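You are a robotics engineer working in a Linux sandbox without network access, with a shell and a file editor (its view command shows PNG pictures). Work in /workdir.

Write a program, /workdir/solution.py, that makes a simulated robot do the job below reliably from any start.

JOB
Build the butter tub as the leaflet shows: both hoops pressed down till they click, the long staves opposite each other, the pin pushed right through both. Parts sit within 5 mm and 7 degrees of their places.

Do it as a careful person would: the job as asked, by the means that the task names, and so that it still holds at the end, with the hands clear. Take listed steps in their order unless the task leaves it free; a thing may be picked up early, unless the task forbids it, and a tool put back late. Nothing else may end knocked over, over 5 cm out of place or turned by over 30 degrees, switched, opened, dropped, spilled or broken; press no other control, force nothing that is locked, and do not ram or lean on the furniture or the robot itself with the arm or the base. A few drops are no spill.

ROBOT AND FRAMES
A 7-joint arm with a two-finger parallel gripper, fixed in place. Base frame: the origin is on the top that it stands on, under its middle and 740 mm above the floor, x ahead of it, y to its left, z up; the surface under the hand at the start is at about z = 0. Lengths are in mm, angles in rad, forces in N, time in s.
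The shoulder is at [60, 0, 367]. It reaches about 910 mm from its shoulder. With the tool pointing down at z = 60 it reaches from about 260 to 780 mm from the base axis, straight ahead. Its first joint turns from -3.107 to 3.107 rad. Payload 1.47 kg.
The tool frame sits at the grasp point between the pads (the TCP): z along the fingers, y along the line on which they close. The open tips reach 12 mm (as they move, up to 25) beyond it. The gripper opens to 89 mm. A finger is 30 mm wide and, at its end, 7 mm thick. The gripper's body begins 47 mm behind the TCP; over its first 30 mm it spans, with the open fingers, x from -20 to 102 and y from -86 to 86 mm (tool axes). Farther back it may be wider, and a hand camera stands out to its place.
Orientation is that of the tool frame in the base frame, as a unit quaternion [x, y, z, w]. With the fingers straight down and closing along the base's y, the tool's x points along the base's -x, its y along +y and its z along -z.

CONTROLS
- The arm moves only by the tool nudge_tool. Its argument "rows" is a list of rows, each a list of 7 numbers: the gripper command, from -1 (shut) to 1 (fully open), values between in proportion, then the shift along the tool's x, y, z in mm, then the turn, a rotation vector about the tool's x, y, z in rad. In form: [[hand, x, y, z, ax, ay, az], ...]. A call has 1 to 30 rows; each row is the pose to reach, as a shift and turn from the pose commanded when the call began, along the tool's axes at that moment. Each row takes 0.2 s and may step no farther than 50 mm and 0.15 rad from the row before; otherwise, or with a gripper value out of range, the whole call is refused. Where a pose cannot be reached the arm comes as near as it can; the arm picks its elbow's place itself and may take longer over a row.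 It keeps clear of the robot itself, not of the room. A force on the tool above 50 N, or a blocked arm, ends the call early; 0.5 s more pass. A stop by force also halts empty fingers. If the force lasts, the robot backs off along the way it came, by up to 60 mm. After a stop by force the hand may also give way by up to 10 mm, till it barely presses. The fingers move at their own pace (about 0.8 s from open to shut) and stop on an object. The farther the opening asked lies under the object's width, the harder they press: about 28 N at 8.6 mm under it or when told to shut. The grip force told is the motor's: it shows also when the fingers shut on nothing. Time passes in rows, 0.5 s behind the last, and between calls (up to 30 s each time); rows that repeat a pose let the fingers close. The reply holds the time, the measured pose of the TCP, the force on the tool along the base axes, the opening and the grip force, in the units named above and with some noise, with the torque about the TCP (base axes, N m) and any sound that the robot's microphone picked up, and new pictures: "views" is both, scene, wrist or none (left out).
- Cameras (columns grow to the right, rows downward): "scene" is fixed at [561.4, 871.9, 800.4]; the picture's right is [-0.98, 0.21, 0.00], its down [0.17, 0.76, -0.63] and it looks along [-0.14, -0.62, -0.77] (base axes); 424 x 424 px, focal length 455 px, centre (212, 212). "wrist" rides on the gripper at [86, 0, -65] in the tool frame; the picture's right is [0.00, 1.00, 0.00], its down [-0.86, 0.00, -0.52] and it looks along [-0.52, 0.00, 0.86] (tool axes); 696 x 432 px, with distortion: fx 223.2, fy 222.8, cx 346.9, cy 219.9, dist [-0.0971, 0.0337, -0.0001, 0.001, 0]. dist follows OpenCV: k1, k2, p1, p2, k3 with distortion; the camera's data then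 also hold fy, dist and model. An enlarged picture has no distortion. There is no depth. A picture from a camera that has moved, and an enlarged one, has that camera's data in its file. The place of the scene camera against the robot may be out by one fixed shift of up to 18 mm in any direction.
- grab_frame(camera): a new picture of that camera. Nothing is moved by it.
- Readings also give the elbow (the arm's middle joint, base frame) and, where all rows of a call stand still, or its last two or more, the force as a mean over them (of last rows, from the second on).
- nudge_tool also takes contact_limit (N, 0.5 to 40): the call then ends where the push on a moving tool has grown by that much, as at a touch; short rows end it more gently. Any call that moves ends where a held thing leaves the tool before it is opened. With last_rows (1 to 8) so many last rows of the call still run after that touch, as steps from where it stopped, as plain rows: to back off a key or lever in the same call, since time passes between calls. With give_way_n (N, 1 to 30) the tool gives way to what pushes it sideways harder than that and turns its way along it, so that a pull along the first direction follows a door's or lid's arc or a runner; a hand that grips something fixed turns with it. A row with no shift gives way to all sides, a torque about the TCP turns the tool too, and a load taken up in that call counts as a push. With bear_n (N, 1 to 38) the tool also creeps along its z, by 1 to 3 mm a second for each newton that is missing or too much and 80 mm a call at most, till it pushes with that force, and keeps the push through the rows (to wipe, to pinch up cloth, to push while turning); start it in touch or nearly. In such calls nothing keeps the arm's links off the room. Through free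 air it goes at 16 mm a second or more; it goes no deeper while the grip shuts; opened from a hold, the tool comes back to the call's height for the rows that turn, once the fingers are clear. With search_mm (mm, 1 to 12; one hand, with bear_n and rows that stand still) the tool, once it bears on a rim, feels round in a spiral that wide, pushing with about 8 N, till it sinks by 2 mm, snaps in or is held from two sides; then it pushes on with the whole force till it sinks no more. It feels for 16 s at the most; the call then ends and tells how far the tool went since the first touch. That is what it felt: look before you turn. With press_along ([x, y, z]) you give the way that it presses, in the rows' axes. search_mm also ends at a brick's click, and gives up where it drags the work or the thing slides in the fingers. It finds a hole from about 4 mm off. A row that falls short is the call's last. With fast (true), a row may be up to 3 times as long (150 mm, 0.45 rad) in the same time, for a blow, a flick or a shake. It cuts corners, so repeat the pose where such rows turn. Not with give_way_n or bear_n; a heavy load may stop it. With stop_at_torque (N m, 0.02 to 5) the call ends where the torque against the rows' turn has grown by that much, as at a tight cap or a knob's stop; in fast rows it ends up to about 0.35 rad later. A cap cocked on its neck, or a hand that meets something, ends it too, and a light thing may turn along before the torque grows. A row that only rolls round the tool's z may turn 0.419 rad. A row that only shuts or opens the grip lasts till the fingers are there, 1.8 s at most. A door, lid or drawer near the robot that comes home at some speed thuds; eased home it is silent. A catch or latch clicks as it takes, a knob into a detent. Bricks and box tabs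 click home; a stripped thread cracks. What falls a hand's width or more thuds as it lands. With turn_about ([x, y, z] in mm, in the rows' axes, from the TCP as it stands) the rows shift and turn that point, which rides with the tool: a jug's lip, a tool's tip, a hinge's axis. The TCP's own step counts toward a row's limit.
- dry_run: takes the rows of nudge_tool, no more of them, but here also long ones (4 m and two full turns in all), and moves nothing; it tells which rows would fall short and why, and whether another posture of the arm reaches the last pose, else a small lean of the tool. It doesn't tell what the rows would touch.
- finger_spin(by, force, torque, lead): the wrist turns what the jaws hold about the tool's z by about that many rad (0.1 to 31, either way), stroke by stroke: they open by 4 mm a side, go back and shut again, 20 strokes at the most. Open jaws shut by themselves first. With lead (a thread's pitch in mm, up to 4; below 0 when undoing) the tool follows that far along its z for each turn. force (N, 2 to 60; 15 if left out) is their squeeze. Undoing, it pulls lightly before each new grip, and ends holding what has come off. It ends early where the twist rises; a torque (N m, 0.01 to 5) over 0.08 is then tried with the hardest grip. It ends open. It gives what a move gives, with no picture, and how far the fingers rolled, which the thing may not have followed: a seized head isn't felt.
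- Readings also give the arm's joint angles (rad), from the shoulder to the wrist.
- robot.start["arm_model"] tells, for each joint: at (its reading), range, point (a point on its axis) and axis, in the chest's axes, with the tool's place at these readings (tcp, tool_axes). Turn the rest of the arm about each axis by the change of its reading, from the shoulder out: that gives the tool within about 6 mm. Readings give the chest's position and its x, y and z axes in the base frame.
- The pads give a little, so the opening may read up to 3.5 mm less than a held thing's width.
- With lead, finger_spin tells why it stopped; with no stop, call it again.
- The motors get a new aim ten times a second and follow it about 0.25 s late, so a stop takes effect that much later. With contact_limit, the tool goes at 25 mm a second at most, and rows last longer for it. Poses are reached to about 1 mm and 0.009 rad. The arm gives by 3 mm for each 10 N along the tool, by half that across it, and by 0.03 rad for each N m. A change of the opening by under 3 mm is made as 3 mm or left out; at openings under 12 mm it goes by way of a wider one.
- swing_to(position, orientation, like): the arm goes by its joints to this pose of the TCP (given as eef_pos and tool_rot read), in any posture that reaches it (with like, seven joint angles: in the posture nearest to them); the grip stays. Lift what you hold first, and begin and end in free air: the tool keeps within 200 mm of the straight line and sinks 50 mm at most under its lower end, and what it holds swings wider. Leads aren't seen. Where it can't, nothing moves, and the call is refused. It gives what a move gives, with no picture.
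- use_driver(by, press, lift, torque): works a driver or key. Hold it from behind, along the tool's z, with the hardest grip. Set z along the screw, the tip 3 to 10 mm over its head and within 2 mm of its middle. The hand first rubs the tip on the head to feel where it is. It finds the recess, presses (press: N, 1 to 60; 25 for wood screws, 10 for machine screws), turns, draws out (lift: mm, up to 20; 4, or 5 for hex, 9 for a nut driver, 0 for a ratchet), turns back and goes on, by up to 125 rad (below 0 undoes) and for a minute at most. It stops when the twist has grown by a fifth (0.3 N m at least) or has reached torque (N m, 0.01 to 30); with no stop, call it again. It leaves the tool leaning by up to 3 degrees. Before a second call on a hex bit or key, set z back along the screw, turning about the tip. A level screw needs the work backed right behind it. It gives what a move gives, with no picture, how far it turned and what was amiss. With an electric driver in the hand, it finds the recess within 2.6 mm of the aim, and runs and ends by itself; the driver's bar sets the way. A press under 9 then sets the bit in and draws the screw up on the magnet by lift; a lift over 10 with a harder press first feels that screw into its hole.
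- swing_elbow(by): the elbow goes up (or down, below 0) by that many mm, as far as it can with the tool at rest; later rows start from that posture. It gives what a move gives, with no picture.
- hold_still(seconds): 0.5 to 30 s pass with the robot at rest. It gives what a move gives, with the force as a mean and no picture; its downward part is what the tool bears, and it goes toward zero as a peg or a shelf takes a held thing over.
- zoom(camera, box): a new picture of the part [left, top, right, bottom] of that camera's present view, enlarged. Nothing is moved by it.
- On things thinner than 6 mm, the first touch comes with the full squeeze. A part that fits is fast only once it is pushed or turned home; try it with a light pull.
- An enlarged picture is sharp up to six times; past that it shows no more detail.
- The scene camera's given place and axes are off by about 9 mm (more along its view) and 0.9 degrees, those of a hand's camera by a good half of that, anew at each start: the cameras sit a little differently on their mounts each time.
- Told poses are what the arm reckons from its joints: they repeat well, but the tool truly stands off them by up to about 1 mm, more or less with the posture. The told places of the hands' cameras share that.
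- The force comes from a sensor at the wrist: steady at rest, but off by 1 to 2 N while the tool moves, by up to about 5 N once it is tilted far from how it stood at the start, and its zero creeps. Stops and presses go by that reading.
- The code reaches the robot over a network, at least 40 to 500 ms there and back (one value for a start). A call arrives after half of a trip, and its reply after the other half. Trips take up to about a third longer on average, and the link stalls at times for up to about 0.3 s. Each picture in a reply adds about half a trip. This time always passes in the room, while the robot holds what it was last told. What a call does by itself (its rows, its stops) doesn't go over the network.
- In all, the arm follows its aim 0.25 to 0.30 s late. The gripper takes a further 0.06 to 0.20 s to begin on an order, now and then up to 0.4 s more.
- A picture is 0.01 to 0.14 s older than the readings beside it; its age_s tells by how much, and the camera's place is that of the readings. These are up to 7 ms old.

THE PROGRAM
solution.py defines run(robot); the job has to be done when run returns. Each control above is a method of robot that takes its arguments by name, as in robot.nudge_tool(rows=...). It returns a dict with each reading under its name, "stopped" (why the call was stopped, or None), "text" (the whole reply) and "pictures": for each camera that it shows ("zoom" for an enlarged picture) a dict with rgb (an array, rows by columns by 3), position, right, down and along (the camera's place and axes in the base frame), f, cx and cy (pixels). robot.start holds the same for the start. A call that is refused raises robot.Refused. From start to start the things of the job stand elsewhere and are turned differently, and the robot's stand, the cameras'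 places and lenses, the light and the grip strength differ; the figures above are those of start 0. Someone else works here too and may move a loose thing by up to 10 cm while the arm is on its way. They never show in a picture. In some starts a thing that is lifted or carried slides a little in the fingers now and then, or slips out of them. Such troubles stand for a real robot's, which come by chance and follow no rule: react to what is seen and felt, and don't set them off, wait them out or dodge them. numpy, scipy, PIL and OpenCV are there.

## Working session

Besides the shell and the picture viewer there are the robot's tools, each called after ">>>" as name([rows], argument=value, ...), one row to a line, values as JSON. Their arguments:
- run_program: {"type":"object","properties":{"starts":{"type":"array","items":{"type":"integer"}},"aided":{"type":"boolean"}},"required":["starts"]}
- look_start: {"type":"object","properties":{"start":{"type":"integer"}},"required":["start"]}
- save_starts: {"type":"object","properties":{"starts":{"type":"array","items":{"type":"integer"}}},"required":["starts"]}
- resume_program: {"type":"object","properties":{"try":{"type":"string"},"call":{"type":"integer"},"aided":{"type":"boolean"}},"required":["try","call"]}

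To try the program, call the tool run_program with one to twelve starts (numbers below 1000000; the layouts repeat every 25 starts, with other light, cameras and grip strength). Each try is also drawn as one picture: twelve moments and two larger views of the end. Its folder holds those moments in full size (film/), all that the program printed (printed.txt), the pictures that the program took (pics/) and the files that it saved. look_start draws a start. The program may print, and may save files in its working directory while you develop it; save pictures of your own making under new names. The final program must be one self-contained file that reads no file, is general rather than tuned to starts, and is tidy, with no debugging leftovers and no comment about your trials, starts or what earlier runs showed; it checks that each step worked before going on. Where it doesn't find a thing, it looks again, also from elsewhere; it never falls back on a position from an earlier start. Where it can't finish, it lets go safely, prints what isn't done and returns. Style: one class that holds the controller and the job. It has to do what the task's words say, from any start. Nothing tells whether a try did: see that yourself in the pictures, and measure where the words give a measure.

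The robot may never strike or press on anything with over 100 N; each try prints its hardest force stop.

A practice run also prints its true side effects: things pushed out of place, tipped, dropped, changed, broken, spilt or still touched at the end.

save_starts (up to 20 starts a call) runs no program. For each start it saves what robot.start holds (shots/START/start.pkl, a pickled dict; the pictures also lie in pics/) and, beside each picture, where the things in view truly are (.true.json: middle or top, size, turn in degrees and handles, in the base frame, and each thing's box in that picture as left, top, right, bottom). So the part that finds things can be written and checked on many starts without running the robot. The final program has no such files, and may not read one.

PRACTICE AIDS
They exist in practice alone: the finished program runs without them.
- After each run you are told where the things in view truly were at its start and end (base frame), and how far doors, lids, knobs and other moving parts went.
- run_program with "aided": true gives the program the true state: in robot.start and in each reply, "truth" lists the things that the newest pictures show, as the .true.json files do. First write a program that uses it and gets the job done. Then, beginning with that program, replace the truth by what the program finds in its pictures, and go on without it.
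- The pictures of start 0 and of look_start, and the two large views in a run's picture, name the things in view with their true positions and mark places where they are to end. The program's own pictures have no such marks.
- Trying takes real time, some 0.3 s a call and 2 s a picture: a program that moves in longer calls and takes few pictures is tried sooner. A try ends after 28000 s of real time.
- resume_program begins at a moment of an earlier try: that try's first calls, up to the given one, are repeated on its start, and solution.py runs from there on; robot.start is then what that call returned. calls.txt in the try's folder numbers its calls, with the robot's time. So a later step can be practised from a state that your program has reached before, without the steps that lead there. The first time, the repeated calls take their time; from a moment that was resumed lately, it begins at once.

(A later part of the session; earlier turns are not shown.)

```bash
cd /workdir && ls -la . dev runs && cat dev/base.py && cat solution.py
```

```text
.:
total 36
drwxr-xr-x  7 agent agent 4096 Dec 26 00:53 .
drwxr-xr-x 22 root  root  4096 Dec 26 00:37 ..
drwxr-xr-x  3 agent agent 4096 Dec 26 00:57 dev
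drwxr-xr-x  2 agent agent 4096 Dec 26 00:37 pics
drwxr-xr-x 12 agent agent 4096 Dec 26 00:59 runs
drwxr-xr-x 27 agent agent 4096 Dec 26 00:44 shots
-rw-r--r--  1 agent agent  461 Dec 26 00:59 solution.py
drwxr-xr-x  3 agent agent 4096 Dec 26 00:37 start0

dev:
total 35908
drwxr-xr-x 3 agent agent     4096 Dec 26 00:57 .
drwxr-xr-x 7 agent agent     4096 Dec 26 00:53 ..
-rw-r--r-- 1 agent agent      176 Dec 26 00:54 D10.npy
drwxr-xr-x 2 agent agent     4096 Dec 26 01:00 __pycache__
-rw-r--r-- 1 agent agent  1995908 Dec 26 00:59 a.png
-rw-r--r-- 1 agent agent  1208252 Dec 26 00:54 b.png
-rw-r--r-- 1 agent agent     5310 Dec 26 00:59 base.py
-rw-r--r-- 1 agent agent  1760123 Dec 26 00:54 c.png
-rw-r--r-- 1 agent agent  1979835 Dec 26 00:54 d.png
-rw-r--r-- 1 agent agent      414 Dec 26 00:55 k1.py
-rw-r--r-- 1 agent agent     1156 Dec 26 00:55 kin.py
-rw-r--r-- 1 agent agent      857 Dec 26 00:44 lay.py
-rw-r--r-- 1 agent agent     1157 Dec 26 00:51 leaf.py
-rw-r--r-- 1 agent agent      803 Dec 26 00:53 m1.py
-rw-r--r-- 1 agent agent     1091 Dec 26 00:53 m2.py
-rw-r--r-- 1 agent agent     3145 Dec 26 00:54 m3.py
-rw-r--r-- 1 agent agent     1478 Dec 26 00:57 m4.py
-rw-r--r-- 1 agent agent      471 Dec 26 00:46 mount.py
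-rw-r--r-- 1 agent agent 15414417 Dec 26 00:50 set10.pkl
-rw-r--r-- 1 agent agent  7253418 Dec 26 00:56 set10b.pkl
-rw-r--r-- 1 agent agent      565 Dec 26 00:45 sheet.py
-rw-r--r-- 1 agent agent  3521587 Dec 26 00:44 sheet0.png
-rw-r--r-- 1 agent agent  3550354 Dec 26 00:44 sheet1.png
-rw-r--r-- 1 agent agent      755 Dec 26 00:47 tab.py
-rw-r--r-- 1 agent agent     3260 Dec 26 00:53 vis.py

runs:
total 48
drwxr-xr-x 12 agent agent 4096 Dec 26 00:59 .
drwxr-xr-x  7 agent agent 4096 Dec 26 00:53 ..
drwxr-xr-x  3 agent agent 4096 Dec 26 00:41 002_start1
drwxr-xr-x  4 agent agent 4096 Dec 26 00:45 004_start16
drwxr-xr-x  4 agent agent 4096 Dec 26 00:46 005_start0
drwxr-xr-x  4 agent agent 4096 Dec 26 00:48 006_start21
drwxr-xr-x  4 agent agent 4096 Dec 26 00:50 007_start10
drwxr-xr-x  4 agent agent 4096 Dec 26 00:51 008_start10
drwxr-xr-x  4 agent agent 4096 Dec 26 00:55 009_start10
drwxr-xr-x  4 agent agent 4096 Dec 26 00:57 010_start10
drwxr-xr-x  4 agent agent 4096 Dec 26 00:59 011_start1
drwxr-xr-x  4 agent agent 4096 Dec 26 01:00 012_start1
import numpy as np, pickle
from scipy.spatial.transform import Rotation as Ro
np.set_printoptions(precision=3,suppress=True,linewidth=170)
def down(yaw):
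    c,s=np.cos(yaw),np.sin(yaw)
    return np.array([[c,s,0],[s,-c,0],[0,0,-1.]])
class B:
    def __init__(s,robot):
        s.r=robot; s.last=robot.start; s.p,s.R=s.pose(); s.g=1.; s.shots=[]
    def pose(s):
        return np.array(s.last['eef_pos'],float),Ro.from_quat(s.last['tool_rot']).as_matrix()
    def rows(s,p,R,step=45,n=None):
        d=s.R.T@(np.array(p)-s.p); w=Ro.from_matrix(s.R.T@R).as_rotvec()
        n=n or int(max(1,np.ceil(np.linalg.norm(d)/step),np.ceil(np.linalg.norm(w)/.14)))
        return [[s.g,*map(float,d*k/n),*map(float,w*k/n)] for k in range(1,n+1)]
    def go(s,p,R=None,step=45,hold=1,**kw):
        R=s.R if R is None else R
        rows=s.rows(p,R,step); rows+= [rows[-1]]*min(hold,30-len(rows))
        s.last=s.r.nudge_tool(rows=rows,**kw)
        s.p,s.R=np.array(p,float),R
        a,b=s.pose()
        print('go',s.p,'err',a-s.p,Ro.from_matrix(b@R.T).as_rotvec(),'F',s.last['wrist_force'],'q',s.last['joint angles'],s.last['stopped'],s.last['clock'])
        if s.last['stopped']: print(s.last['text']); s.p,s.R=a,b
        return s.last
    def swing(s,p,R,like=None):
        kw={} if like is None else dict(like=list(map(float,like)))
        s.last=s.r.swing_to(position=list(map(float,p)),orientation=list(map(float,Ro.from_matrix(R).as_quat())),**kw)
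        s.p,s.R=np.array(p,float),R
        a,b=s.pose()
        print('swing',s.p,'err',a-s.p,Ro.from_matrix(b@R.T).as_rotvec(),'q',s.last['joint angles'],s.last['stopped'],s.last['clock'])
    def grip(s,g):
        s.g=g; s.last=s.r.nudge_tool(rows=[[g,0,0,0,0,0,0]]*2); print('grip',g,s.last['opening'],s.last['grip_force'],s.last['wrist_force'])
    def grab(s,cam='wrist'):
        r=s.r.grab_frame(camera=cam); s.pic=r['pictures'][cam]; return r
    def zoom(s,box,cam='wrist'):
        r=s.r.zoom(camera=cam,box=[float(b) for b in box]); return r
def proj(c,P):
    C=np.c_[c['right'],c['down'],c['along']]; q=(np.asarray(P,float)-c['position'])@C
    x,y=q[...,0]/q[...,2],q[...,1]/q[...,2]
    if 'dist' in c:
        k1,k2,p1,p2,k3=c['dist']; r2=x*x+y*y; f=1+k1*r2+k2*r2*r2
        x,y=x*f+2*p1*x*y+p2*(r2+2*x*x),y*f+p1*(r2+2*y*y)+2*p2*x*y
    return np.stack([c['f']*x+c['cx'],c.get('fy',c['f'])*y+c['cy']],-1)
def wrap(a): return (a+np.pi)%(2*np.pi)-np.pi
def like(p,R):
    phi=np.arctan2(p[1],p[0]-60); psi=np.arctan2(R[1,0],R[0,0])
    return [phi,0,0,2.0,0,1.1,float(np.clip(wrap(phi-psi),-3,3))]
CAMP=np.array([86,0,-65.5]); CAMA=np.array([-.517,0,.856])
def aim(P,az,lean,dist):
    """tool pose whose camera looks at P from azimuth az, lean from vertical"""
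    R=down(az)@Ro.from_rotvec([0,-(lean-np.arcsin(.517)),0]).as_matrix()
    return np.asarray(P,float)-R@(CAMP+CAMA*dist),R
def shot(b,P,half,tag):
    u=proj(cam_of(b),P); f=223.2*half/np.linalg.norm(np.asarray(P)-cam_of(b)['position'])
    r=b.zoom([u[0]-f*1.61,u[1]-f,u[0]+f*1.61,u[1]+f]); b.shots.append(dict(tag=tag,pic=r['pictures']['zoom'],p=b.last['eef_pos'],q=b.last['tool_rot'],j=b.last['joint angles'],o=b.last['opening']))
def cam_of(b):
    p,R=b.pose()
    return dict(position=p+R@CAMP,right=R[:,1],down=R@[-.856,0,-.517],along=R@CAMA,f=223.2,cx=346.9,cy=219.9,dist=[-0.0971, 0.0337, -0.0001, 0.001, 0])
def Rz(a): return Ro.from_rotvec([0,0,a]).as_matrix()
def heading(R):
    v=R[:2,0]+np.array([-R[1,1],R[0,1]]); return np.arctan2(v[1],v[0])
def travel(s,p,R,**kw):
    p=np.array(p,float); ax=np.array([60,0,0.])
    a,b=s.p-ax,p-ax; f0=np.arctan2(a[1],a[0]); df=np.arctan2(b[1],b[0])-f0
    r0,r1=np.hypot(*a[:2]),np.hypot(*b[:2]); q7=s.last['joint angles'][6]
    dy=q7+df-wrap(q7+df-(heading(R)-heading(s.R)))
    res=Ro.from_matrix(s.R.T@Rz(-dy)@R).as_rotvec()
    n=int(max(1,np.ceil(np.linalg.norm([r1-r0,df*max(r0,r1),b[2]-a[2]])/45),np.ceil((abs(dy)+np.linalg.norm(res))/.14)))
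    R0=s.R; poses=[]
    for t in np.arange(1,n+1)/n:
        r=r0+t*(r1-r0); f=f0+t*df
        poses.append((ax+[r*np.cos(f),r*np.sin(f),a[2]+t*(b[2]-a[2])],Rz(t*dy)@R0@Ro.from_rotvec(res*t).as_matrix()))
    for i in range(0,n,21):
        ch=poses[i:i+21]
        s.last=s.r.nudge_tool(rows=[[s.g,*map(float,s.R.T@(P-s.p)),*map(float,Ro.from_matrix(s.R.T@Q).as_rotvec())] for P,Q in ch],**kw)
        s.p,s.R=ch[-1]
    a,b=s.pose()
    print('tr',s.p,'err',a-s.p,Ro.from_matrix(b@R.T).as_rotvec(),'q',s.last['joint angles'],s.last['elbow'],s.last['stopped'],s.last['clock'])
    if s.last['stopped'] or np.linalg.norm(a-s.p)>3: print(s.last['text']); s.p,s.R=a,b
B.travel=travel
SKIP=('clock','eef_pos','tool_rot','joint angles','elbow','chest position','chest axes',"joints allow a turn about the tool's z of",'wrist_force','grip_force')
def say(b): print('     ',b.last['eef_pos'],'|'.join(l for l in b.last['text'].split('\n') if l.split(':')[0] not in SKIP))
def tr(b,n):
    r=b.grab('scene'); print('     ',[(t['name'],t['centre'],t['tilt'],t['yaw'],t['foot_top_z']) for t in r['truth'] if n in t['name']])
import builtins
def quiet(f):
    def g(*a,**k):
        p=builtins.print; builtins.print=lambda *a,**k:None
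        try: return f(*a,**k)
        finally: builtins.print=p
    return g
B.qgo=quiet(B.go); B.qtravel=quiet(B.travel); B.qgrip=quiet(B.grip)
import sys; sys.path.insert(0,'/workdir/dev')
from base import *
def run(robot):
    b=B(robot); c=np.array([270,230,0.])
    b.qgrip(-1)
    for a in (0,180):
        e=np.array([np.cos(np.radians(a)),np.sin(np.radians(a)),0])
        b.qgo(c+e*70+[0,0,100]); b.qgo(c+e*70+[0,0,68])
        for z in (65,63,61,59,57,55,53):
            b.qgo(c+e*70+[0,0,z],hold=2); say(b)
            if z in(61,53): tr(b,'wide')
        b.qgo(c+e*70+[0,0,100]); tr(b,'wide')
```

```bash
cd /workdir && cat dev/kin.py dev/vis.py dev/tab.py dev/sheet.py; ls start0 start0/pics; cat shots/1/pics/*wrist.true.json | head -150
```

```text
import numpy as np,pickle
from scipy.spatial.transform import Rotation as Ro
class Arm:
    def __init__(s,start):
        m=start['arm_model']; s.at=np.array(m['at']); s.rng=np.array(m['range']); o=np.array(start['chest position'])
        s.pt=np.array(m['point'])+o; s.ax=np.array(m['axis']); s.ax/=np.linalg.norm(s.ax,axis=1)[:,None]; s.tcp=np.array(m['tcp'])+o; s.R=Ro.from_matrix(np.array(m['tool_axes']).T).as_matrix()
    def fk(s,q):
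        M=np.eye(3); t=np.zeros(3); P=[];A=[]
        Rs=Ro.from_rotvec(s.ax*(np.asarray(q)-s.at)[:,None]).as_matrix()
        for i in range(7):
            P.append(M@s.pt[i]+t); A.append(M@s.ax[i]); t=t+M@(s.pt[i]-Rs[i]@s.pt[i]); M=M@Rs[i]
        return M@s.tcp+t,M@s.R,np.array(P),np.array(A)
    def ik(s,p,R,q,fix=None):
        q=np.array(q,float); fr=[i for i in range(7) if i!=fix]
        for _ in range(100):
            a,b,P,A=s.fk(q); e=np.r_[(p-a)/300,Ro.from_matrix(R@b.T).as_rotvec()]
            if np.abs(e).max()<1e-4: return q
            J=np.r_[np.cross(A,a-P).T/300,A.T][:,fr]
            d=J.T@np.linalg.solve(J@J.T+1e-3*np.eye(6),e); q[fr]+=d*min(1,.3/abs(d).max())
        return None
import numpy as np, cv2
from scipy.spatial.transform import Rotation as Ro
from scipy.optimize import least_squares
np.set_printoptions(precision=3,suppress=True,linewidth=170)
def cam(c,D):
    C=np.c_[c['right'],c['down'],c['along']]
    U,_,V=np.linalg.svd(C); C=U@V
    return np.asarray(c['position'])+C@D[:3], C@Ro.from_rotvec(np.asarray(D[3:6])/1000).as_matrix()
def pj(c,D,P):
    o,C=cam(c,D); q=(P-o)@C; x,y=q[...,0]/q[...,2],q[...,1]/q[...,2]
    if 'dist' in c:
        k1,k2,p1,p2,k3=c['dist']; r2=x*x+y*y; f=1+k1*r2+k2*r2*r2
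        x,y=x*f+2*p1*x*y+p2*(r2+2*x*x),y*f+p1*(r2+2*y*y)+2*p2*x*y
    return np.stack([c['f']*x+c['cx'],c.get('fy',c['f'])*y+c['cy']],-1)-.5
def back(c,D,u,z):
    o,C=cam(c,D); u=np.asarray(u,float)+.5
    d=np.stack([(u[...,0]-c['cx'])/c['f'],(u[...,1]-c['cy'])/c['f'],np.ones(u.shape[:-1])],-1)@C.T
    return o+d*((z-o[2])/d[...,2])[...,None]
def circ(c,r,z,n=90,a0=0,a1=2*np.pi):
    a=a0+(np.arange(n)+.5)/n*(a1-a0)
    return np.c_[c[0]+r*np.cos(a),c[1]+r*np.sin(a),np.full(n,z)],np.c_[-np.sin(a),np.cos(a),np.zeros(n)]
def seg(A,B,n=12):
    A,B=np.asarray(A,float),np.asarray(B,float); t=(np.arange(n)+.5)[:,None]/n
    return A+t*(B-A),np.tile((B-A)/np.linalg.norm(B-A),(n,1))
def hits(img,u,t,reach):
    n=np.c_[-t[:,1],t[:,0]]; s=np.arange(-reach-1,reach+1.01,.5)
    pr=0
    for k in(-2,-1,0,1,2):
        m=(u+k*t)[:,None,:]+s[None,:,None]*n[:,None,:]
        pr=pr+cv2.remap(img,m[...,0].astype('f4'),m[...,1].astype('f4'),cv2.INTER_LINEAR,borderMode=cv2.BORDER_REPLICATE)/5
    g=np.linalg.norm(pr[:,2:]-pr[:,:-2],axis=2); s=s[1:-1]
    k=np.argmax((g*np.exp(-.5*(s/reach)**2))[:,1:-1],1)+1; i=np.arange(len(u))
    a,b,c=g[i,k-1],g[i,k],g[i,k+1]; den=a-2*b+c
    off=s[k]+.5*np.clip(.5*(a-c)/np.where(den<0,den,-1),-1,1)
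    H,W=img.shape[:2]
    ok=(b>=a)&(b>=c)&(b>2.5)&(u[:,0]>3)&(u[:,0]<W-4)&(u[:,1]>3)&(u[:,1]<H-4)
    return u+off[:,None]*n,n,ok
def fit(pics,model,x0,free,getD,reaches=(12,8,5,3,2,2),show=None):
    """model(x,eye)-> P,T,vis"""
    x=np.array(x0,float); imgs=[cv2.GaussianBlur(p['rgb'].astype('f4'),(0,0),.8) for p in pics]
    for reach in reaches:
        obs=[]
        for p,im in zip(pics,imgs):
            D=getD(x); eye=cam(p,D)[0]; P,T,v=model(x,eye); u=pj(p,D,P); t=pj(p,D,P+T*.1)-u; t/=np.linalg.norm(t,axis=1)[:,None]
            h,n,ok=hits(im,u,t,reach); obs.append((eye,h,n,ok&v))
        def res(y):
            z=x.copy(); z[free]=y
            return np.concatenate([((pj(p,getD(z),model(z,e)[0])-h)*n).sum(1)[ok] for p,(e,h,n,ok) in zip(pics,obs)])
        r=least_squares(res,x[free],loss='cauchy',f_scale=max(.5,reach/5),diff_step=None); x[free]=r.x
    print('n',len(r.fun),'med',np.median(abs(r.fun)))
    if show:
        out=[]
        for p,(e,h,n,ok) in zip(pics,obs):
            im=cv2.resize(p['rgb'][:,:,::-1],None,fx=1.2,fy=1.2,interpolation=cv2.INTER_CUBIC); P,T,v=model(x,e); u=pj(p,getD(x),P)
            for a,o,w in zip(u,ok,v):
                if w: cv2.circle(im,tuple(np.int32(((a+.5)*1.2-.5)*16)),14,(0,255,0) if o else (0,0,255),-1,cv2.LINE_AA,4)
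            out.append(cv2.resize(im,(835,520)))
        out+=[out[0]*0]*(len(out)%2)
        cv2.imwrite(show,np.vstack([np.hstack(out[i:i+2]) for i in range(0,len(out),2)]))
    return x
import json,pickle,numpy as np
for s in range(25):
    T={}
    for c in('scene','wrist'):
        for x in json.load(open(f'shots/{s}/pics/000_{c}.true.json'))['things']:
            T[x['name']]=x
    if 'tub bottom' not in T: print(s,'no bottom'); continue
    b=T['tub bottom']; a=np.radians(b['yaw']); M=np.array([[np.cos(a),np.sin(a)],[-np.sin(a),np.cos(a)]])
    f=lambda p:np.round(M@(np.array(p[:2])-b['centre'][:2])).astype(int).tolist()
    print(s,'ax',f([60,0]),b['yaw'],' '.join(f"{n.split()[-1] if 'hoop' not in n else n[0]}{f(T[n]['centre'])}{(T[n]['yaw']-b['yaw']+180)%360-180:.0f}/{np.hypot(T[n]['centre'][0]-60,T[n]['centre'][1]):.0f}" for n in('stave stand','tub lid','wide hoop','narrow hoop','locking pin','tub leaflet') if n in T))
import sys,cv2,numpy as np
out=sys.argv[1]; cols=int(sys.argv[2]); sc=float(sys.argv[3]); fs=sys.argv[4:]
ims=[cv2.imread(f) for f in fs]
ims=[cv2.resize(i,None,fx=sc,fy=sc,interpolation=cv2.INTER_CUBIC if sc>1 else cv2.INTER_AREA) for i in ims]
h=max(i.shape[0] for i in ims); w=max(i.shape[1] for i in ims)
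rows=(len(ims)+cols-1)//cols
S=np.zeros((rows*h,cols*w,3),np.uint8)
for k,i in enumerate(ims):
    cv2.putText(i,fs[k].split('/')[-1][:-4],(3,12),0,0.45,(0,255,255),1)
    S[k//cols*h:k//cols*h+i.shape[0],k%cols*w:k%cols*w+i.shape[1]]=i
cv2.imwrite(out,S)
start0:
pics

start0/pics:
000_scene.json
000_scene.png
000_wrist.json
000_wrist.png
{"time_s": 0.0, "things": [{"name": "long stave", "centre": [397.0, 580.0, 77.0], "size": [51.0, 15.0, 138.0], "yaw": -86.0, "tilt": 0, "foot_top_z": [8.0, 146.0], "box": [378, 257, 415, 312]}, {"name": "short stave", "centre": [308.0, 573.0, 58.0], "size": [51.0, 15.0, 100.0], "yaw": -86.0, "tilt": 0, "foot_top_z": [8.0, 108.0], "box": [379, 221, 415, 258]}, {"name": "short stave", "centre": [312.0, 504.0, 58.0], "size": [51.0, 15.0, 100.0], "yaw": -86.0, "tilt": 0, "foot_top_z": [8.0, 108.0], "box": [343, 224, 373, 261]}, {"name": "short stave", "centre": [317.0, 434.0, 58.0], "size": [51.0, 15.0, 100.0], "yaw": -86.0, "tilt": 0, "foot_top_z": [8.0, 108.0], "box": [303, 225, 335, 262]}, {"name": "long stave", "centre": [411.0, 370.0, 77.0], "size": [51.0, 15.0, 138.0], "yaw": -86.0, "tilt": 0, "foot_top_z": [8.0, 146.0], "box": [268, 261, 308, 316]}, {"name": "short stave", "centre": [322.0, 364.0, 58.0], "size": [51.0, 15.0, 100.0], "yaw": -86.0, "tilt": 0, "foot_top_z": [8.0, 108.0], "box": [261, 227, 300, 264]}, {"name": "short stave", "centre": [402.0, 510.0, 58.0], "size": [51.0, 15.0, 100.0], "yaw": -86.0, "tilt": 0, "foot_top_z": [8.0, 108.0], "box": [347, 258, 373, 296]}, {"name": "short stave", "centre": [407.0, 440.0, 58.0], "size": [51.0, 15.0, 100.0], "yaw": -86.0, "tilt": 0, "foot_top_z": [8.0, 108.0], "box": [310, 260, 339, 298]}, {"name": "tub lid", "centre": [168.0, 701.0, 17.0], "size": [118.0, 132.0, 34.0], "yaw": -1.0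, "tilt": 0, "foot_top_z": [0.0, 34.0], "box": [434, 117, 514, 188]}, {"name": "locking pin", "centre": [405.0, -37.0, 22.0], "size": [189.0, 18.0, 18.0], "yaw": -77.0, "tilt": 0, "foot_top_z": [13.0, 31.0], "box": [88, 251, 159, 269]}, {"name": "wide hoop", "centre": [272.0, 54.0, 14.0], "size": [145.0, 145.0, 28.0], "yaw": -85.0, "tilt": 0, "foot_top_z": [0.0, 28.0], "box": [88, 170, 177, 240]}, {"name": "narrow hoop", "centre": [205.0, -139.0, 10.0], "size": [138.0, 138.0, 19.0], "yaw": -61.0, "tilt": 0, "foot_top_z": [0.0, 19.0], "box": [-100, 138, 68, 208]}, {"name": "stave stand", "centre": [359.0, 472.0, 11.0], "size": [280.0, 130.0, 22.0], "yaw": -86.0, "tilt": 0, "foot_top_z": [0.0, 22.0], "box": [268, 212, 411, 270]}, {"name": "tub bottom", "centre": [270.0, 230.0, 15.0], "size": [152.0, 152.0, 30.0], "yaw": -90.0, "tilt": 0, "foot_top_z": [0.0, 30.0], "box": [179, 167, 258, 238]}]}
```

View /workdir/start0/pics/000_scene.png

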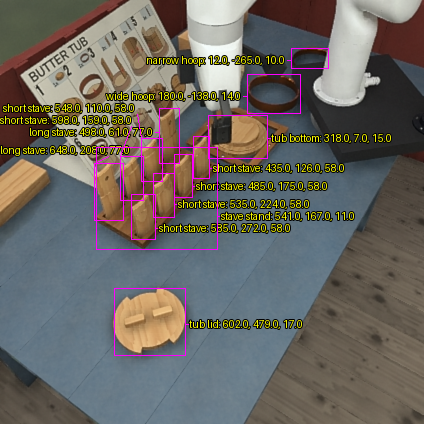

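```bash
cd /workdir && cat runs/011_start1/calls.txt | cut -c1-200 | tail -50; cat runs/011_start1/printed.txt | cut -c1-250 | tail -70; cat runs/012_start1/printed.txt | cut -c1-250; ls runs/011_start1/pics runs/002_start1/*
```

```text
1 4.9 s nudge_tool
2 8.4 s nudge_tool
3 10.2 s nudge_tool
4 12.2 s nudge_tool
5 12.5 s grab_frame
6 15.0 s nudge_tool
7 16.6 s nudge_tool
8 16.9 s grab_frame
9 18.2 s nudge_tool
10 18.5 s grab_frame
11 18.9 s grab_frame
12 20.9 s nudge_tool
13 21.2 s grab_frame
14 22.5 s nudge_tool
15 22.8 s grab_frame
16 24.4 s nudge_tool
17 25.8 s nudge_tool
18 27.5 s nudge_tool
19 28.9 s nudge_tool
20 30.3 s nudge_tool
21 31.8 s nudge_tool
22 33.2 s nudge_tool
23 34.6 s nudge_tool
24 36.0 s nudge_tool
25 37.4 s nudge_tool
26 38.9 s nudge_tool
27 40.3 s nudge_tool
28 41.8 s nudge_tool
29 43.2 s nudge_tool
30 43.5 s grab_frame
31 43.9 s grab_frame
32 44.4 s zoom
33 47.1 s nudge_tool
34 48.6 s nudge_tool
35 48.8 s grab_frame
36 49.2 s grab_frame
tr [341.6  54.  250. ] err [-0.9  0.3 -0.1] [ 0.    -0.003 -0.001] q [0.281, -0.555, -0.093, 2.78, -0.061, 0.913, 1.812] [-44.2, -34.9, 644.0] None 8.4
grip -0.4 26.5 0.1 [0.0, 0.1, 0.0]
go [341.6  54.   70. ] err [-0.9 -0.3  0.1] [-0.001  0.001 -0.   ] F [0.1, 0.0, 0.3] q [0.272, 0.15, -0.061, 2.883, 0.073, 0.11, 1.709] None 12.2
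go [341.6  54.   37. ] err [-0.9 -0.2  0. ] [-0.001  0.001 -0.   ] F [0.1, -0.1, 0.2] q [0.215, 0.321, 0.007, 2.848, 0.113, -0.026, 1.677] None 15.0
grip -1 6.1 27.4 [-0.1, 0.9, 2.7]
go [341.6  54.   80. ] err [-0.1 -0.3  0.3] [-0.001 -0.001 -0.   ] F [0.2, 0.0, -1.3] q [0.309, 0.099, -0.103, 2.889, 0.056, 0.154, 1.721] None 18.2
    [('wide hoop', [272.0, 54.0, 56.0], 0, -85.0, [42.0, 71.0])]
    ['wrist_force: [0.2, 0.0, -1.3]', 'moment: [0.02, -0.06, 0.01]', 'opening: 6.1', 'grip_force: 27.4']
go [339.6 230.   80. ] err [-1.   0.1  0.5] [ 0.001 -0.001 -0.   ] F [0.1, 0.1, -1.0] q [0.693, 0.246, -0.003, 2.637, -0.003, 0.257, 2.264] None 20.9
go [339.6 230.   58. ] err [-1.   0.1  0.3] [ 0.    -0.003 -0.   ] F [0.0, -0.4, -1.2] q [0.696, 0.332, -0.005, 2.623, 0.0, 0.185, 2.262] None 22.5
    ['wrist_force: [0.0, -0.4, -1.2]', 'moment: [0.06, -0.09, -0.01]', 'opening: 6.1', 'grip_force: 27.2']
go [339.6 230.   56. ] err [-0.7  0.   0.1] [ 0.    -0.003 -0.   ] F [0.0, -0.5, -1.1] q [0.696, 0.34, -0.005, 2.62, 0.0, 0.18, 2.262] None 24.4
    ['wrist_force: [0.0, -0.5, -1.1]', 'mean force: [0.01, -0.42, -1.17]', 'moment: [0.07, -0.09, 0.01]', 'opening: 6.1', 'grip_force: 26.9']
go [339.6 230.   55. ] err [-0.7  0.  -0.2] [ 0.    -0.003 -0.   ] F [0.0, -0.2, -1.2] q [0.696, 0.346, -0.005, 2.62, 0.0, 0.176, 2.262] None 25.8
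    ['wrist_force: [0.0, -0.2, -1.2]', 'mean force: [0.03, -0.24, -1.21]', 'moment: [0.03, -0.09, 0.0]', 'opening: 6.1', 'grip_force: 27.1']
go [339.6 230.   54. ] err [-0.7  0.1 -0.1] [ 0.    -0.003 -0.   ] F [-0.1, -0.2, -1.0] q [0.696, 0.347, -0.005, 2.618, 0.0, 0.173, 2.262] None 27.5
    ['wrist_force: [-0.1, -0.2, -1.0]', 'mean force: [0.04, -0.24, -1.13]', 'moment: [0.03, -0.1, 0.0]', 'opening: 6.1', 'grip_force: 27.0']
go [339.6 230.   53. ] err [-0.5  0.1 -0.1] [ 0.    -0.003 -0.   ] F [0.3, -0.3, -1.0] q [0.696, 0.353, -0.005, 2.618, 0.0, 0.171, 2.26] None 28.9
    ['wrist_force: [0.3, -0.3, -1.0]', 'mean force: [0.2, -0.27, -1.03]', 'moment: [0.05, -0.04, 0.01]', 'opening: 6.1', 'grip_force: 27.3']
go [339.6 230.   52. ] err [-0.6  0.   0.3] [ 0.    -0.003 -0.   ] F [0.1, -0.4, -0.9] q [0.696, 0.354, -0.005, 2.616, 0.002, 0.168, 2.26] None 30.3
    ['wrist_force: [0.1, -0.4, -0.9]', 'mean force: [0.1, -0.29, -0.98]', 'moment: [0.06, -0.06, 0.01]', 'opening: 6.1', 'grip_force: 27.5']
go [339.6 230.   51. ] err [-0.2  0.   0.2] [-0.  0. -0.] F [0.3, -0.1, -0.5] q [0.693, 0.36, -0.003, 2.615, 0.003, 0.168, 2.258] None 31.8
    ['wrist_force: [0.3, -0.1, -0.5]', 'mean force: [0.14, -0.14, -0.51]', 'moment: [0.03, 0.0, 0.01]', 'opening: 6.1', 'grip_force: 27.4']
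go [339.6 230.   50. ] err [-0.3  0.1  0.5] [-0.  0. -0.] F [0.4, -0.1, 1.3] q [0.691, 0.363, -0.002, 2.613, 0.003, 0.166, 2.257] None 33.2
    ['wrist_force: [0.4, -0.1, 1.3]', 'mean force: [0.23, -0.3, 1.0]', 'moment: [0.03, 0.01, 0.01]', 'opening: 6.1', 'grip_force: 27.2']
go [339.6 230.   49. ] err [-0.3  0.2  1.4] [-0.  0. -0.] F [0.1, -0.4, 3.0] q [0.691, 0.363, -0.002, 2.613, 0.005, 0.166, 2.255] None 34.6
    ['wrist_force: [0.1, -0.4, 3.0]', 'mean force: [-0.05, -0.44, 3.0]', 'moment: [0.03, 0.04, 0.02]', 'opening: 6.1', 'grip_force: 27.6']
go [339.6 230.   48. ] err [-0.1  0.4  2.2] [-0.     0.     0.003] F [-0.3, -0.8, 5.4] q [0.691, 0.365, 0.0, 2.611, 0.005, 0.166, 2.255] None 36.0
    ['wrist_force: [-0.3, -0.8, 5.4]', 'mean force: [-0.53, -0.83, 5.44]', 'moment: [0.05, 0.06, 0.03]', 'opening: 6.1', 'grip_force: 27.2']
go [339.6 230.   47. ] err [0.1 0.5 2.7] [ 0.001  0.001 -0.   ] F [0.3, -0.5, 6.6] q [0.689, 0.367, 0.002, 2.611, 0.007, 0.164, 2.253] None 37.4
    ['wrist_force: [0.3, -0.5, 6.6]', 'mean force: [0.19, -0.53, 6.72]', 'moment: [0.04, 0.12, 0.04]', 'opening: 6.1', 'grip_force: 27.7']
go [339.6 230.   46. ] err [0.2 0.5 3.4] [ 0.001  0.001 -0.   ] F [0.1, -0.5, 7.1] q [0.688, 0.368, 0.002, 2.609, 0.007, 0.164, 2.251] None 38.9
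    ['wrist_force: [0.1, -0.5, 7.1]', 'mean force: [0.08, -0.5, 7.06]', 'moment: [0.04, 0.14, 0.03]', 'opening: 6.1', 'grip_force: 27.3']
go [339.6 230.   45. ] err [0.2 0.6 4.2] [ 0.001  0.001 -0.   ] F [-0.9, -1.4, 10.8] q [0.688, 0.368, 0.002, 2.609, 0.007, 0.164, 2.251] None 40.3
    ['wrist_force: [-0.9, -1.4, 10.8]', 'mean force: [-0.83, -1.25, 10.29]', 'moment: [0.03, 0.16, 0.03]', 'opening: 6.1', 'grip_force: 27.6']
go [339.6 230.   44. ] err [0.3 0.6 5.2] [ 0.001  0.001 -0.   ] F [-1.6, -2.0, 13.6] q [0.688, 0.37, 0.002, 2.609, 0.007, 0.164, 2.251] None 41.8
    ['wrist_force: [-1.6, -2.0, 13.6]', 'mean force: [-1.75, -2.0, 13.45]', 'moment: [0.02, 0.17, 0.04]', 'opening: 6.1', 'grip_force: 27.7']
go [339.6 230.   43. ] err [0.5 0.7 6.2] [0.001 0.001 0.003] F [-2.4, -2.7, 16.3] q [0.688, 0.37, 0.002, 2.609, 0.007, 0.164, 2.251] None 43.2
    ['wrist_force: [-2.4, -2.7, 16.3]', 'mean force: [-2.49, -2.63, 16.33]', 'moment: [0.02, 0.17, 0.05]', 'opening: 6.1', 'grip_force: 27.1']
    [('wide hoop', [270.0, 230.0, 27.0], 1, -85.0, [12.0, 43.0])]
grip -0.7 12.9 0.0 [0.1, -0.3, 0.2]
    ['wrist_force: [0.1, -0.3, 0.2]', 'mean force: [0.02, -0.35, 0.33]', 'moment: [0.06, 0.01, 0.0]', 'opening: 12.9', 'grip_force: 0.0']
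go [339.6 230.  100. ] err [-1.2 -0.6  0. ] [ 0.    -0.003  0.003] F [0.0, -0.4, 0.1] q [0.703, 0.173, -0.014, 2.644, 0.003, 0.325, 2.257] None 48.6
    [('wide hoop', [270.0, 230.0, 27.0], 0, -85.0, [13.0, 41.0])]
      [340.4, 230.2, 65.3] mean force: [0.01, -0.2, 0.98]|moment: [0.04, 0.0, 0.0]|opening: 0.0
      [340.6, 230.3, 64.9] mean force: [-0.49, -0.88, 4.93]|moment: [0.02, 0.02, 0.03]|opening: 0.0
      [341.2, 230.8, 64.0] mean force: [-0.83, -1.67, 8.59]|moment: [0.03, 0.03, 0.03]|opening: 0.0
      [('wide hoop', [271.0, 230.0, 28.0], 1, -85.0, [12.0, 44.0])]
      [341.4, 230.8, 64.0] mean force: [-1.63, -2.36, 13.33]|moment: [-0.01, 0.07, 0.04]|opening: 0.0
      [341.8, 230.8, 63.7] mean force: [-2.8, -3.7, 18.57]|moment: [-0.02, 0.11, 0.06]|opening: 0.0
      [342.6, 231.1, 63.8] mean force: [-2.97, -5.46, 23.43]|moment: [-0.07, 0.16, 0.04]|opening: 0.0
      [342.9, 231.3, 63.8] mean force: [-3.71, -6.4, 28.34]|moment: [-0.13, 0.15, 0.02]|opening: 0.0
      [('wide hoop', [272.0, 231.0, 31.0], 4, -85.0, [11.0, 51.0])]
      [('wide hoop', [270.0, 230.0, 27.0], 0, -85.0, [13.0, 41.0])]
      [200.7, 230.2, 65.3] mean force: [0.04, -0.08, -0.01]|moment: [0.03, 0.0, 0.01]|opening: 0.0
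      [200.8, 230.5, 64.8] mean force: [-0.76, -0.76, 5.28]|moment: [-0.01, 0.01, 0.0]|opening: 0.0
      [200.9, 231.1, 64.0] mean force: [-1.79, -1.7, 7.94]|moment: [0.01, 0.01, -0.01]|opening: 0.0
      [('wide hoop', [271.0, 231.0, 27.0], 1, -85.0, [12.0, 43.0])]
      [200.9, 231.3, 64.0] mean force: [-2.43, -3.29, 13.96]|moment: [-0.01, 0.04, -0.02]|opening: 0.0
      [201.0, 231.5, 63.9] mean force: [-1.92, -4.19, 19.54]|moment: [-0.04, 0.0, -0.05]|opening: 0.0
      [201.0, 231.6, 63.8] mean force: [-2.92, -5.75, 26.42]|moment: [-0.07, 0.03, -0.05]|opening: 0.0
      [201.1, 231.6, 63.7] mean force: [-5.93, -5.12, 32.52]|moment: [-0.05, 0.1, -0.11]|opening: 0.0
      [('wide hoop', [271.0, 231.0, 27.0], 1, -85.0, [12.0, 43.0])]
      [('wide hoop', [271.0, 231.0, 27.0], 0, -85.0, [13.0, 41.0])]
runs/002_start1/pics:
000_scene.json
000_scene.png
000_wrist.json
000_wrist.png

runs/011_start1/pics:
000_scene.json
000_scene.png
000_wrist.json
000_wrist.png
006_wrist.json
006_wrist.png
010_wrist.json
010_wrist.png
012_wrist.json
012_wrist.png
013_scene.json
013_scene.png
015_wrist.json
015_wrist.png
017_wrist.json
017_wrist.png
036_wrist.json
036_wrist.png
037_scene.json
037_scene.png
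038_zoom.json
038_zoom.png
041_wrist.json
041_wrist.png
042_scene.json
042_scene.png
```

```bash
cd /workdir && ls runs/00[4-7]*/pics | head -120; cat dev/leaf.py
```

```text
runs/004_start16/pics:
000_scene.json
000_scene.png
000_wrist.json
000_wrist.png
001_zoom.json
001_zoom.png
002_zoom.json
002_zoom.png
003_zoom.json
003_zoom.png
004_zoom.json
004_zoom.png
005_zoom.json
005_zoom.png
006_zoom.json
006_zoom.png
007_zoom.json
007_zoom.png
008_zoom.json
008_zoom.png
009_zoom.json
009_zoom.png
010_zoom.json
010_zoom.png

runs/005_start0/pics:
000_scene.json
000_scene.png
000_wrist.json
000_wrist.png
004_wrist.json
004_wrist.png
005_zoom.json
005_zoom.png
008_wrist.json
008_wrist.png
009_zoom.json
009_zoom.png
011_wrist.json
011_wrist.png
012_zoom.json
012_zoom.png
015_wrist.json
015_wrist.png
016_zoom.json
016_zoom.png

runs/006_start21/pics:
000_scene.json
000_scene.png
000_wrist.json
000_wrist.png
002_wrist.json
002_wrist.png
004_wrist.json
004_wrist.png
006_wrist.json
006_wrist.png
008_wrist.json
008_wrist.png
012_wrist.json
012_wrist.png
016_wrist.json
016_wrist.png
018_wrist.json
018_wrist.png
020_wrist.json
020_wrist.png
023_wrist.json
023_wrist.png
026_zoom.json
026_zoom.png
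027_zoom.json
027_zoom.png
028_zoom.json
028_zoom.png
029_zoom.json
029_zoom.png
032_zoom.json
032_zoom.png
033_zoom.json
033_zoom.png
034_zoom.json
034_zoom.png
035_zoom.json
035_zoom.png
036_wrist.json
036_wrist.png

runs/007_start10/pics:
000_scene.json
000_scene.png
000_wrist.json
000_wrist.png
005_zoom.json
005_zoom.png
010_zoom.json
010_zoom.png
017_zoom.json
017_zoom.png
022_zoom.json
022_zoom.png
027_zoom.json
027_zoom.png
033_zoom.json
033_zoom.png
038_zoom.json
038_zoom.png
044_zoom.json
044_zoom.png
049_zoom.json
049_zoom.png
054_zoom.json
054_zoom.png
059_zoom.json
059_zoom.png
064_zoom.json
064_zoom.png
069_zoom.json
import json,pickle,numpy as np,cv2,glob
np.set_printoptions(precision=1,suppress=True)
def tf(s):
    for c in('scene','wrist'):
        for x in json.load(open(f'shots/{s}/pics/000_{c}.true.json'))['things']:
            if x['name']=='tub bottom':
                a=np.radians(x['yaw']); return np.array([[np.cos(a),np.sin(a),0],[-np.sin(a),np.cos(a),0],[0,0,1]]),np.array(x['centre'][:2]+[0])
rays=[]
def ray(c,u,s):
    M,o=tf(s); x=np.array([(u[0]-c['cx'])/c['f'],(u[1]-c['cy'])/c['f']]); 
    if 'dist' in c: x=x/(1+c['dist'][0]*(x@x))
    d=np.array(c['right'])*x[0]+np.array(c['down'])*x[1]+np.array(c['along']); d/=np.linalg.norm(d)
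    rays.append((M@(np.array(c['position'])-o),M@d))
for s,u in((1,(8,186)),(6,(2,48)),(16,(-8,246))):
    ray(pickle.load(open(f'shots/{s}/start.pkl','rb'))['pictures']['scene'],u,s)
f=sorted(glob.glob('runs/008_start10/pics/*wrist.json'))[1]; ray(json.load(open(f)),(268,205),10)
A=sum(np.eye(3)-np.outer(d,d) for p,d in rays); b=sum((np.eye(3)-np.outer(d,d))@p for p,d in rays)
X=np.linalg.solve(A,b); print(X,[np.linalg.norm(np.cross(X-p,d)).round() for p,d in rays])
M,o=tf(10); print('in base of 10',M.T@X+o)
```

```bash
cd /workdir && python3 dev/sheet.py dev/a.png 2 1.0 runs/006_start21/pics/02[6-9]_zoom.png runs/006_start21/pics/03[2-5]_zoom.png
```

```text
(no output)
```

View /workdir/dev/a.png

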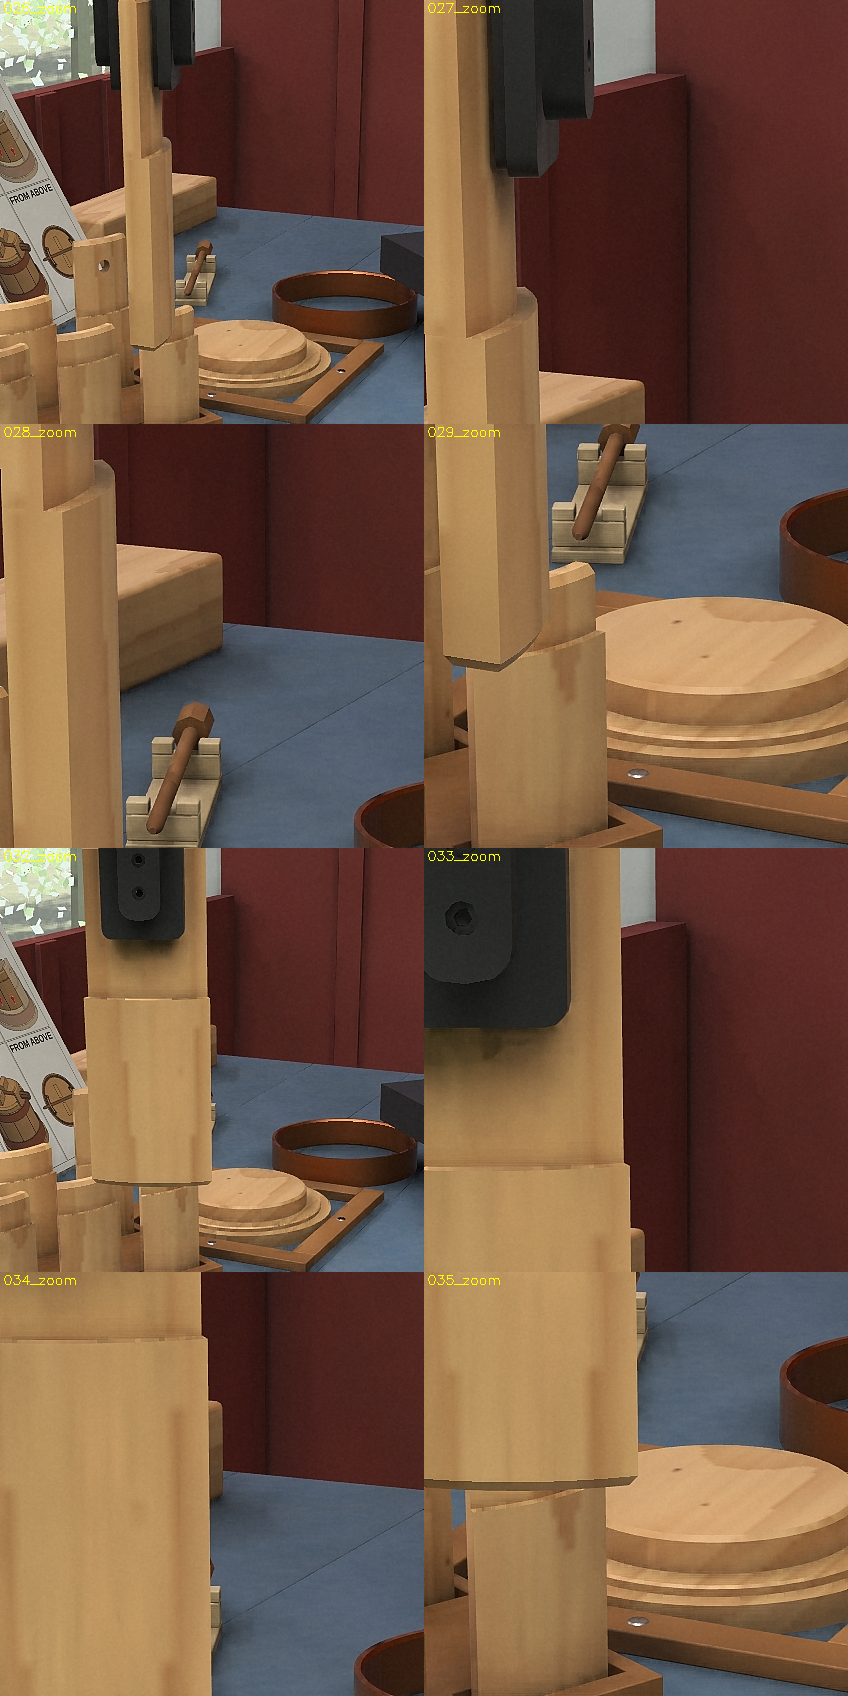

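```bash
cd /workdir && python3 dev/sheet.py dev/a.png 2 1.3 runs/005_start0/pics/0*_zoom.png
```

```text
(no output)
```

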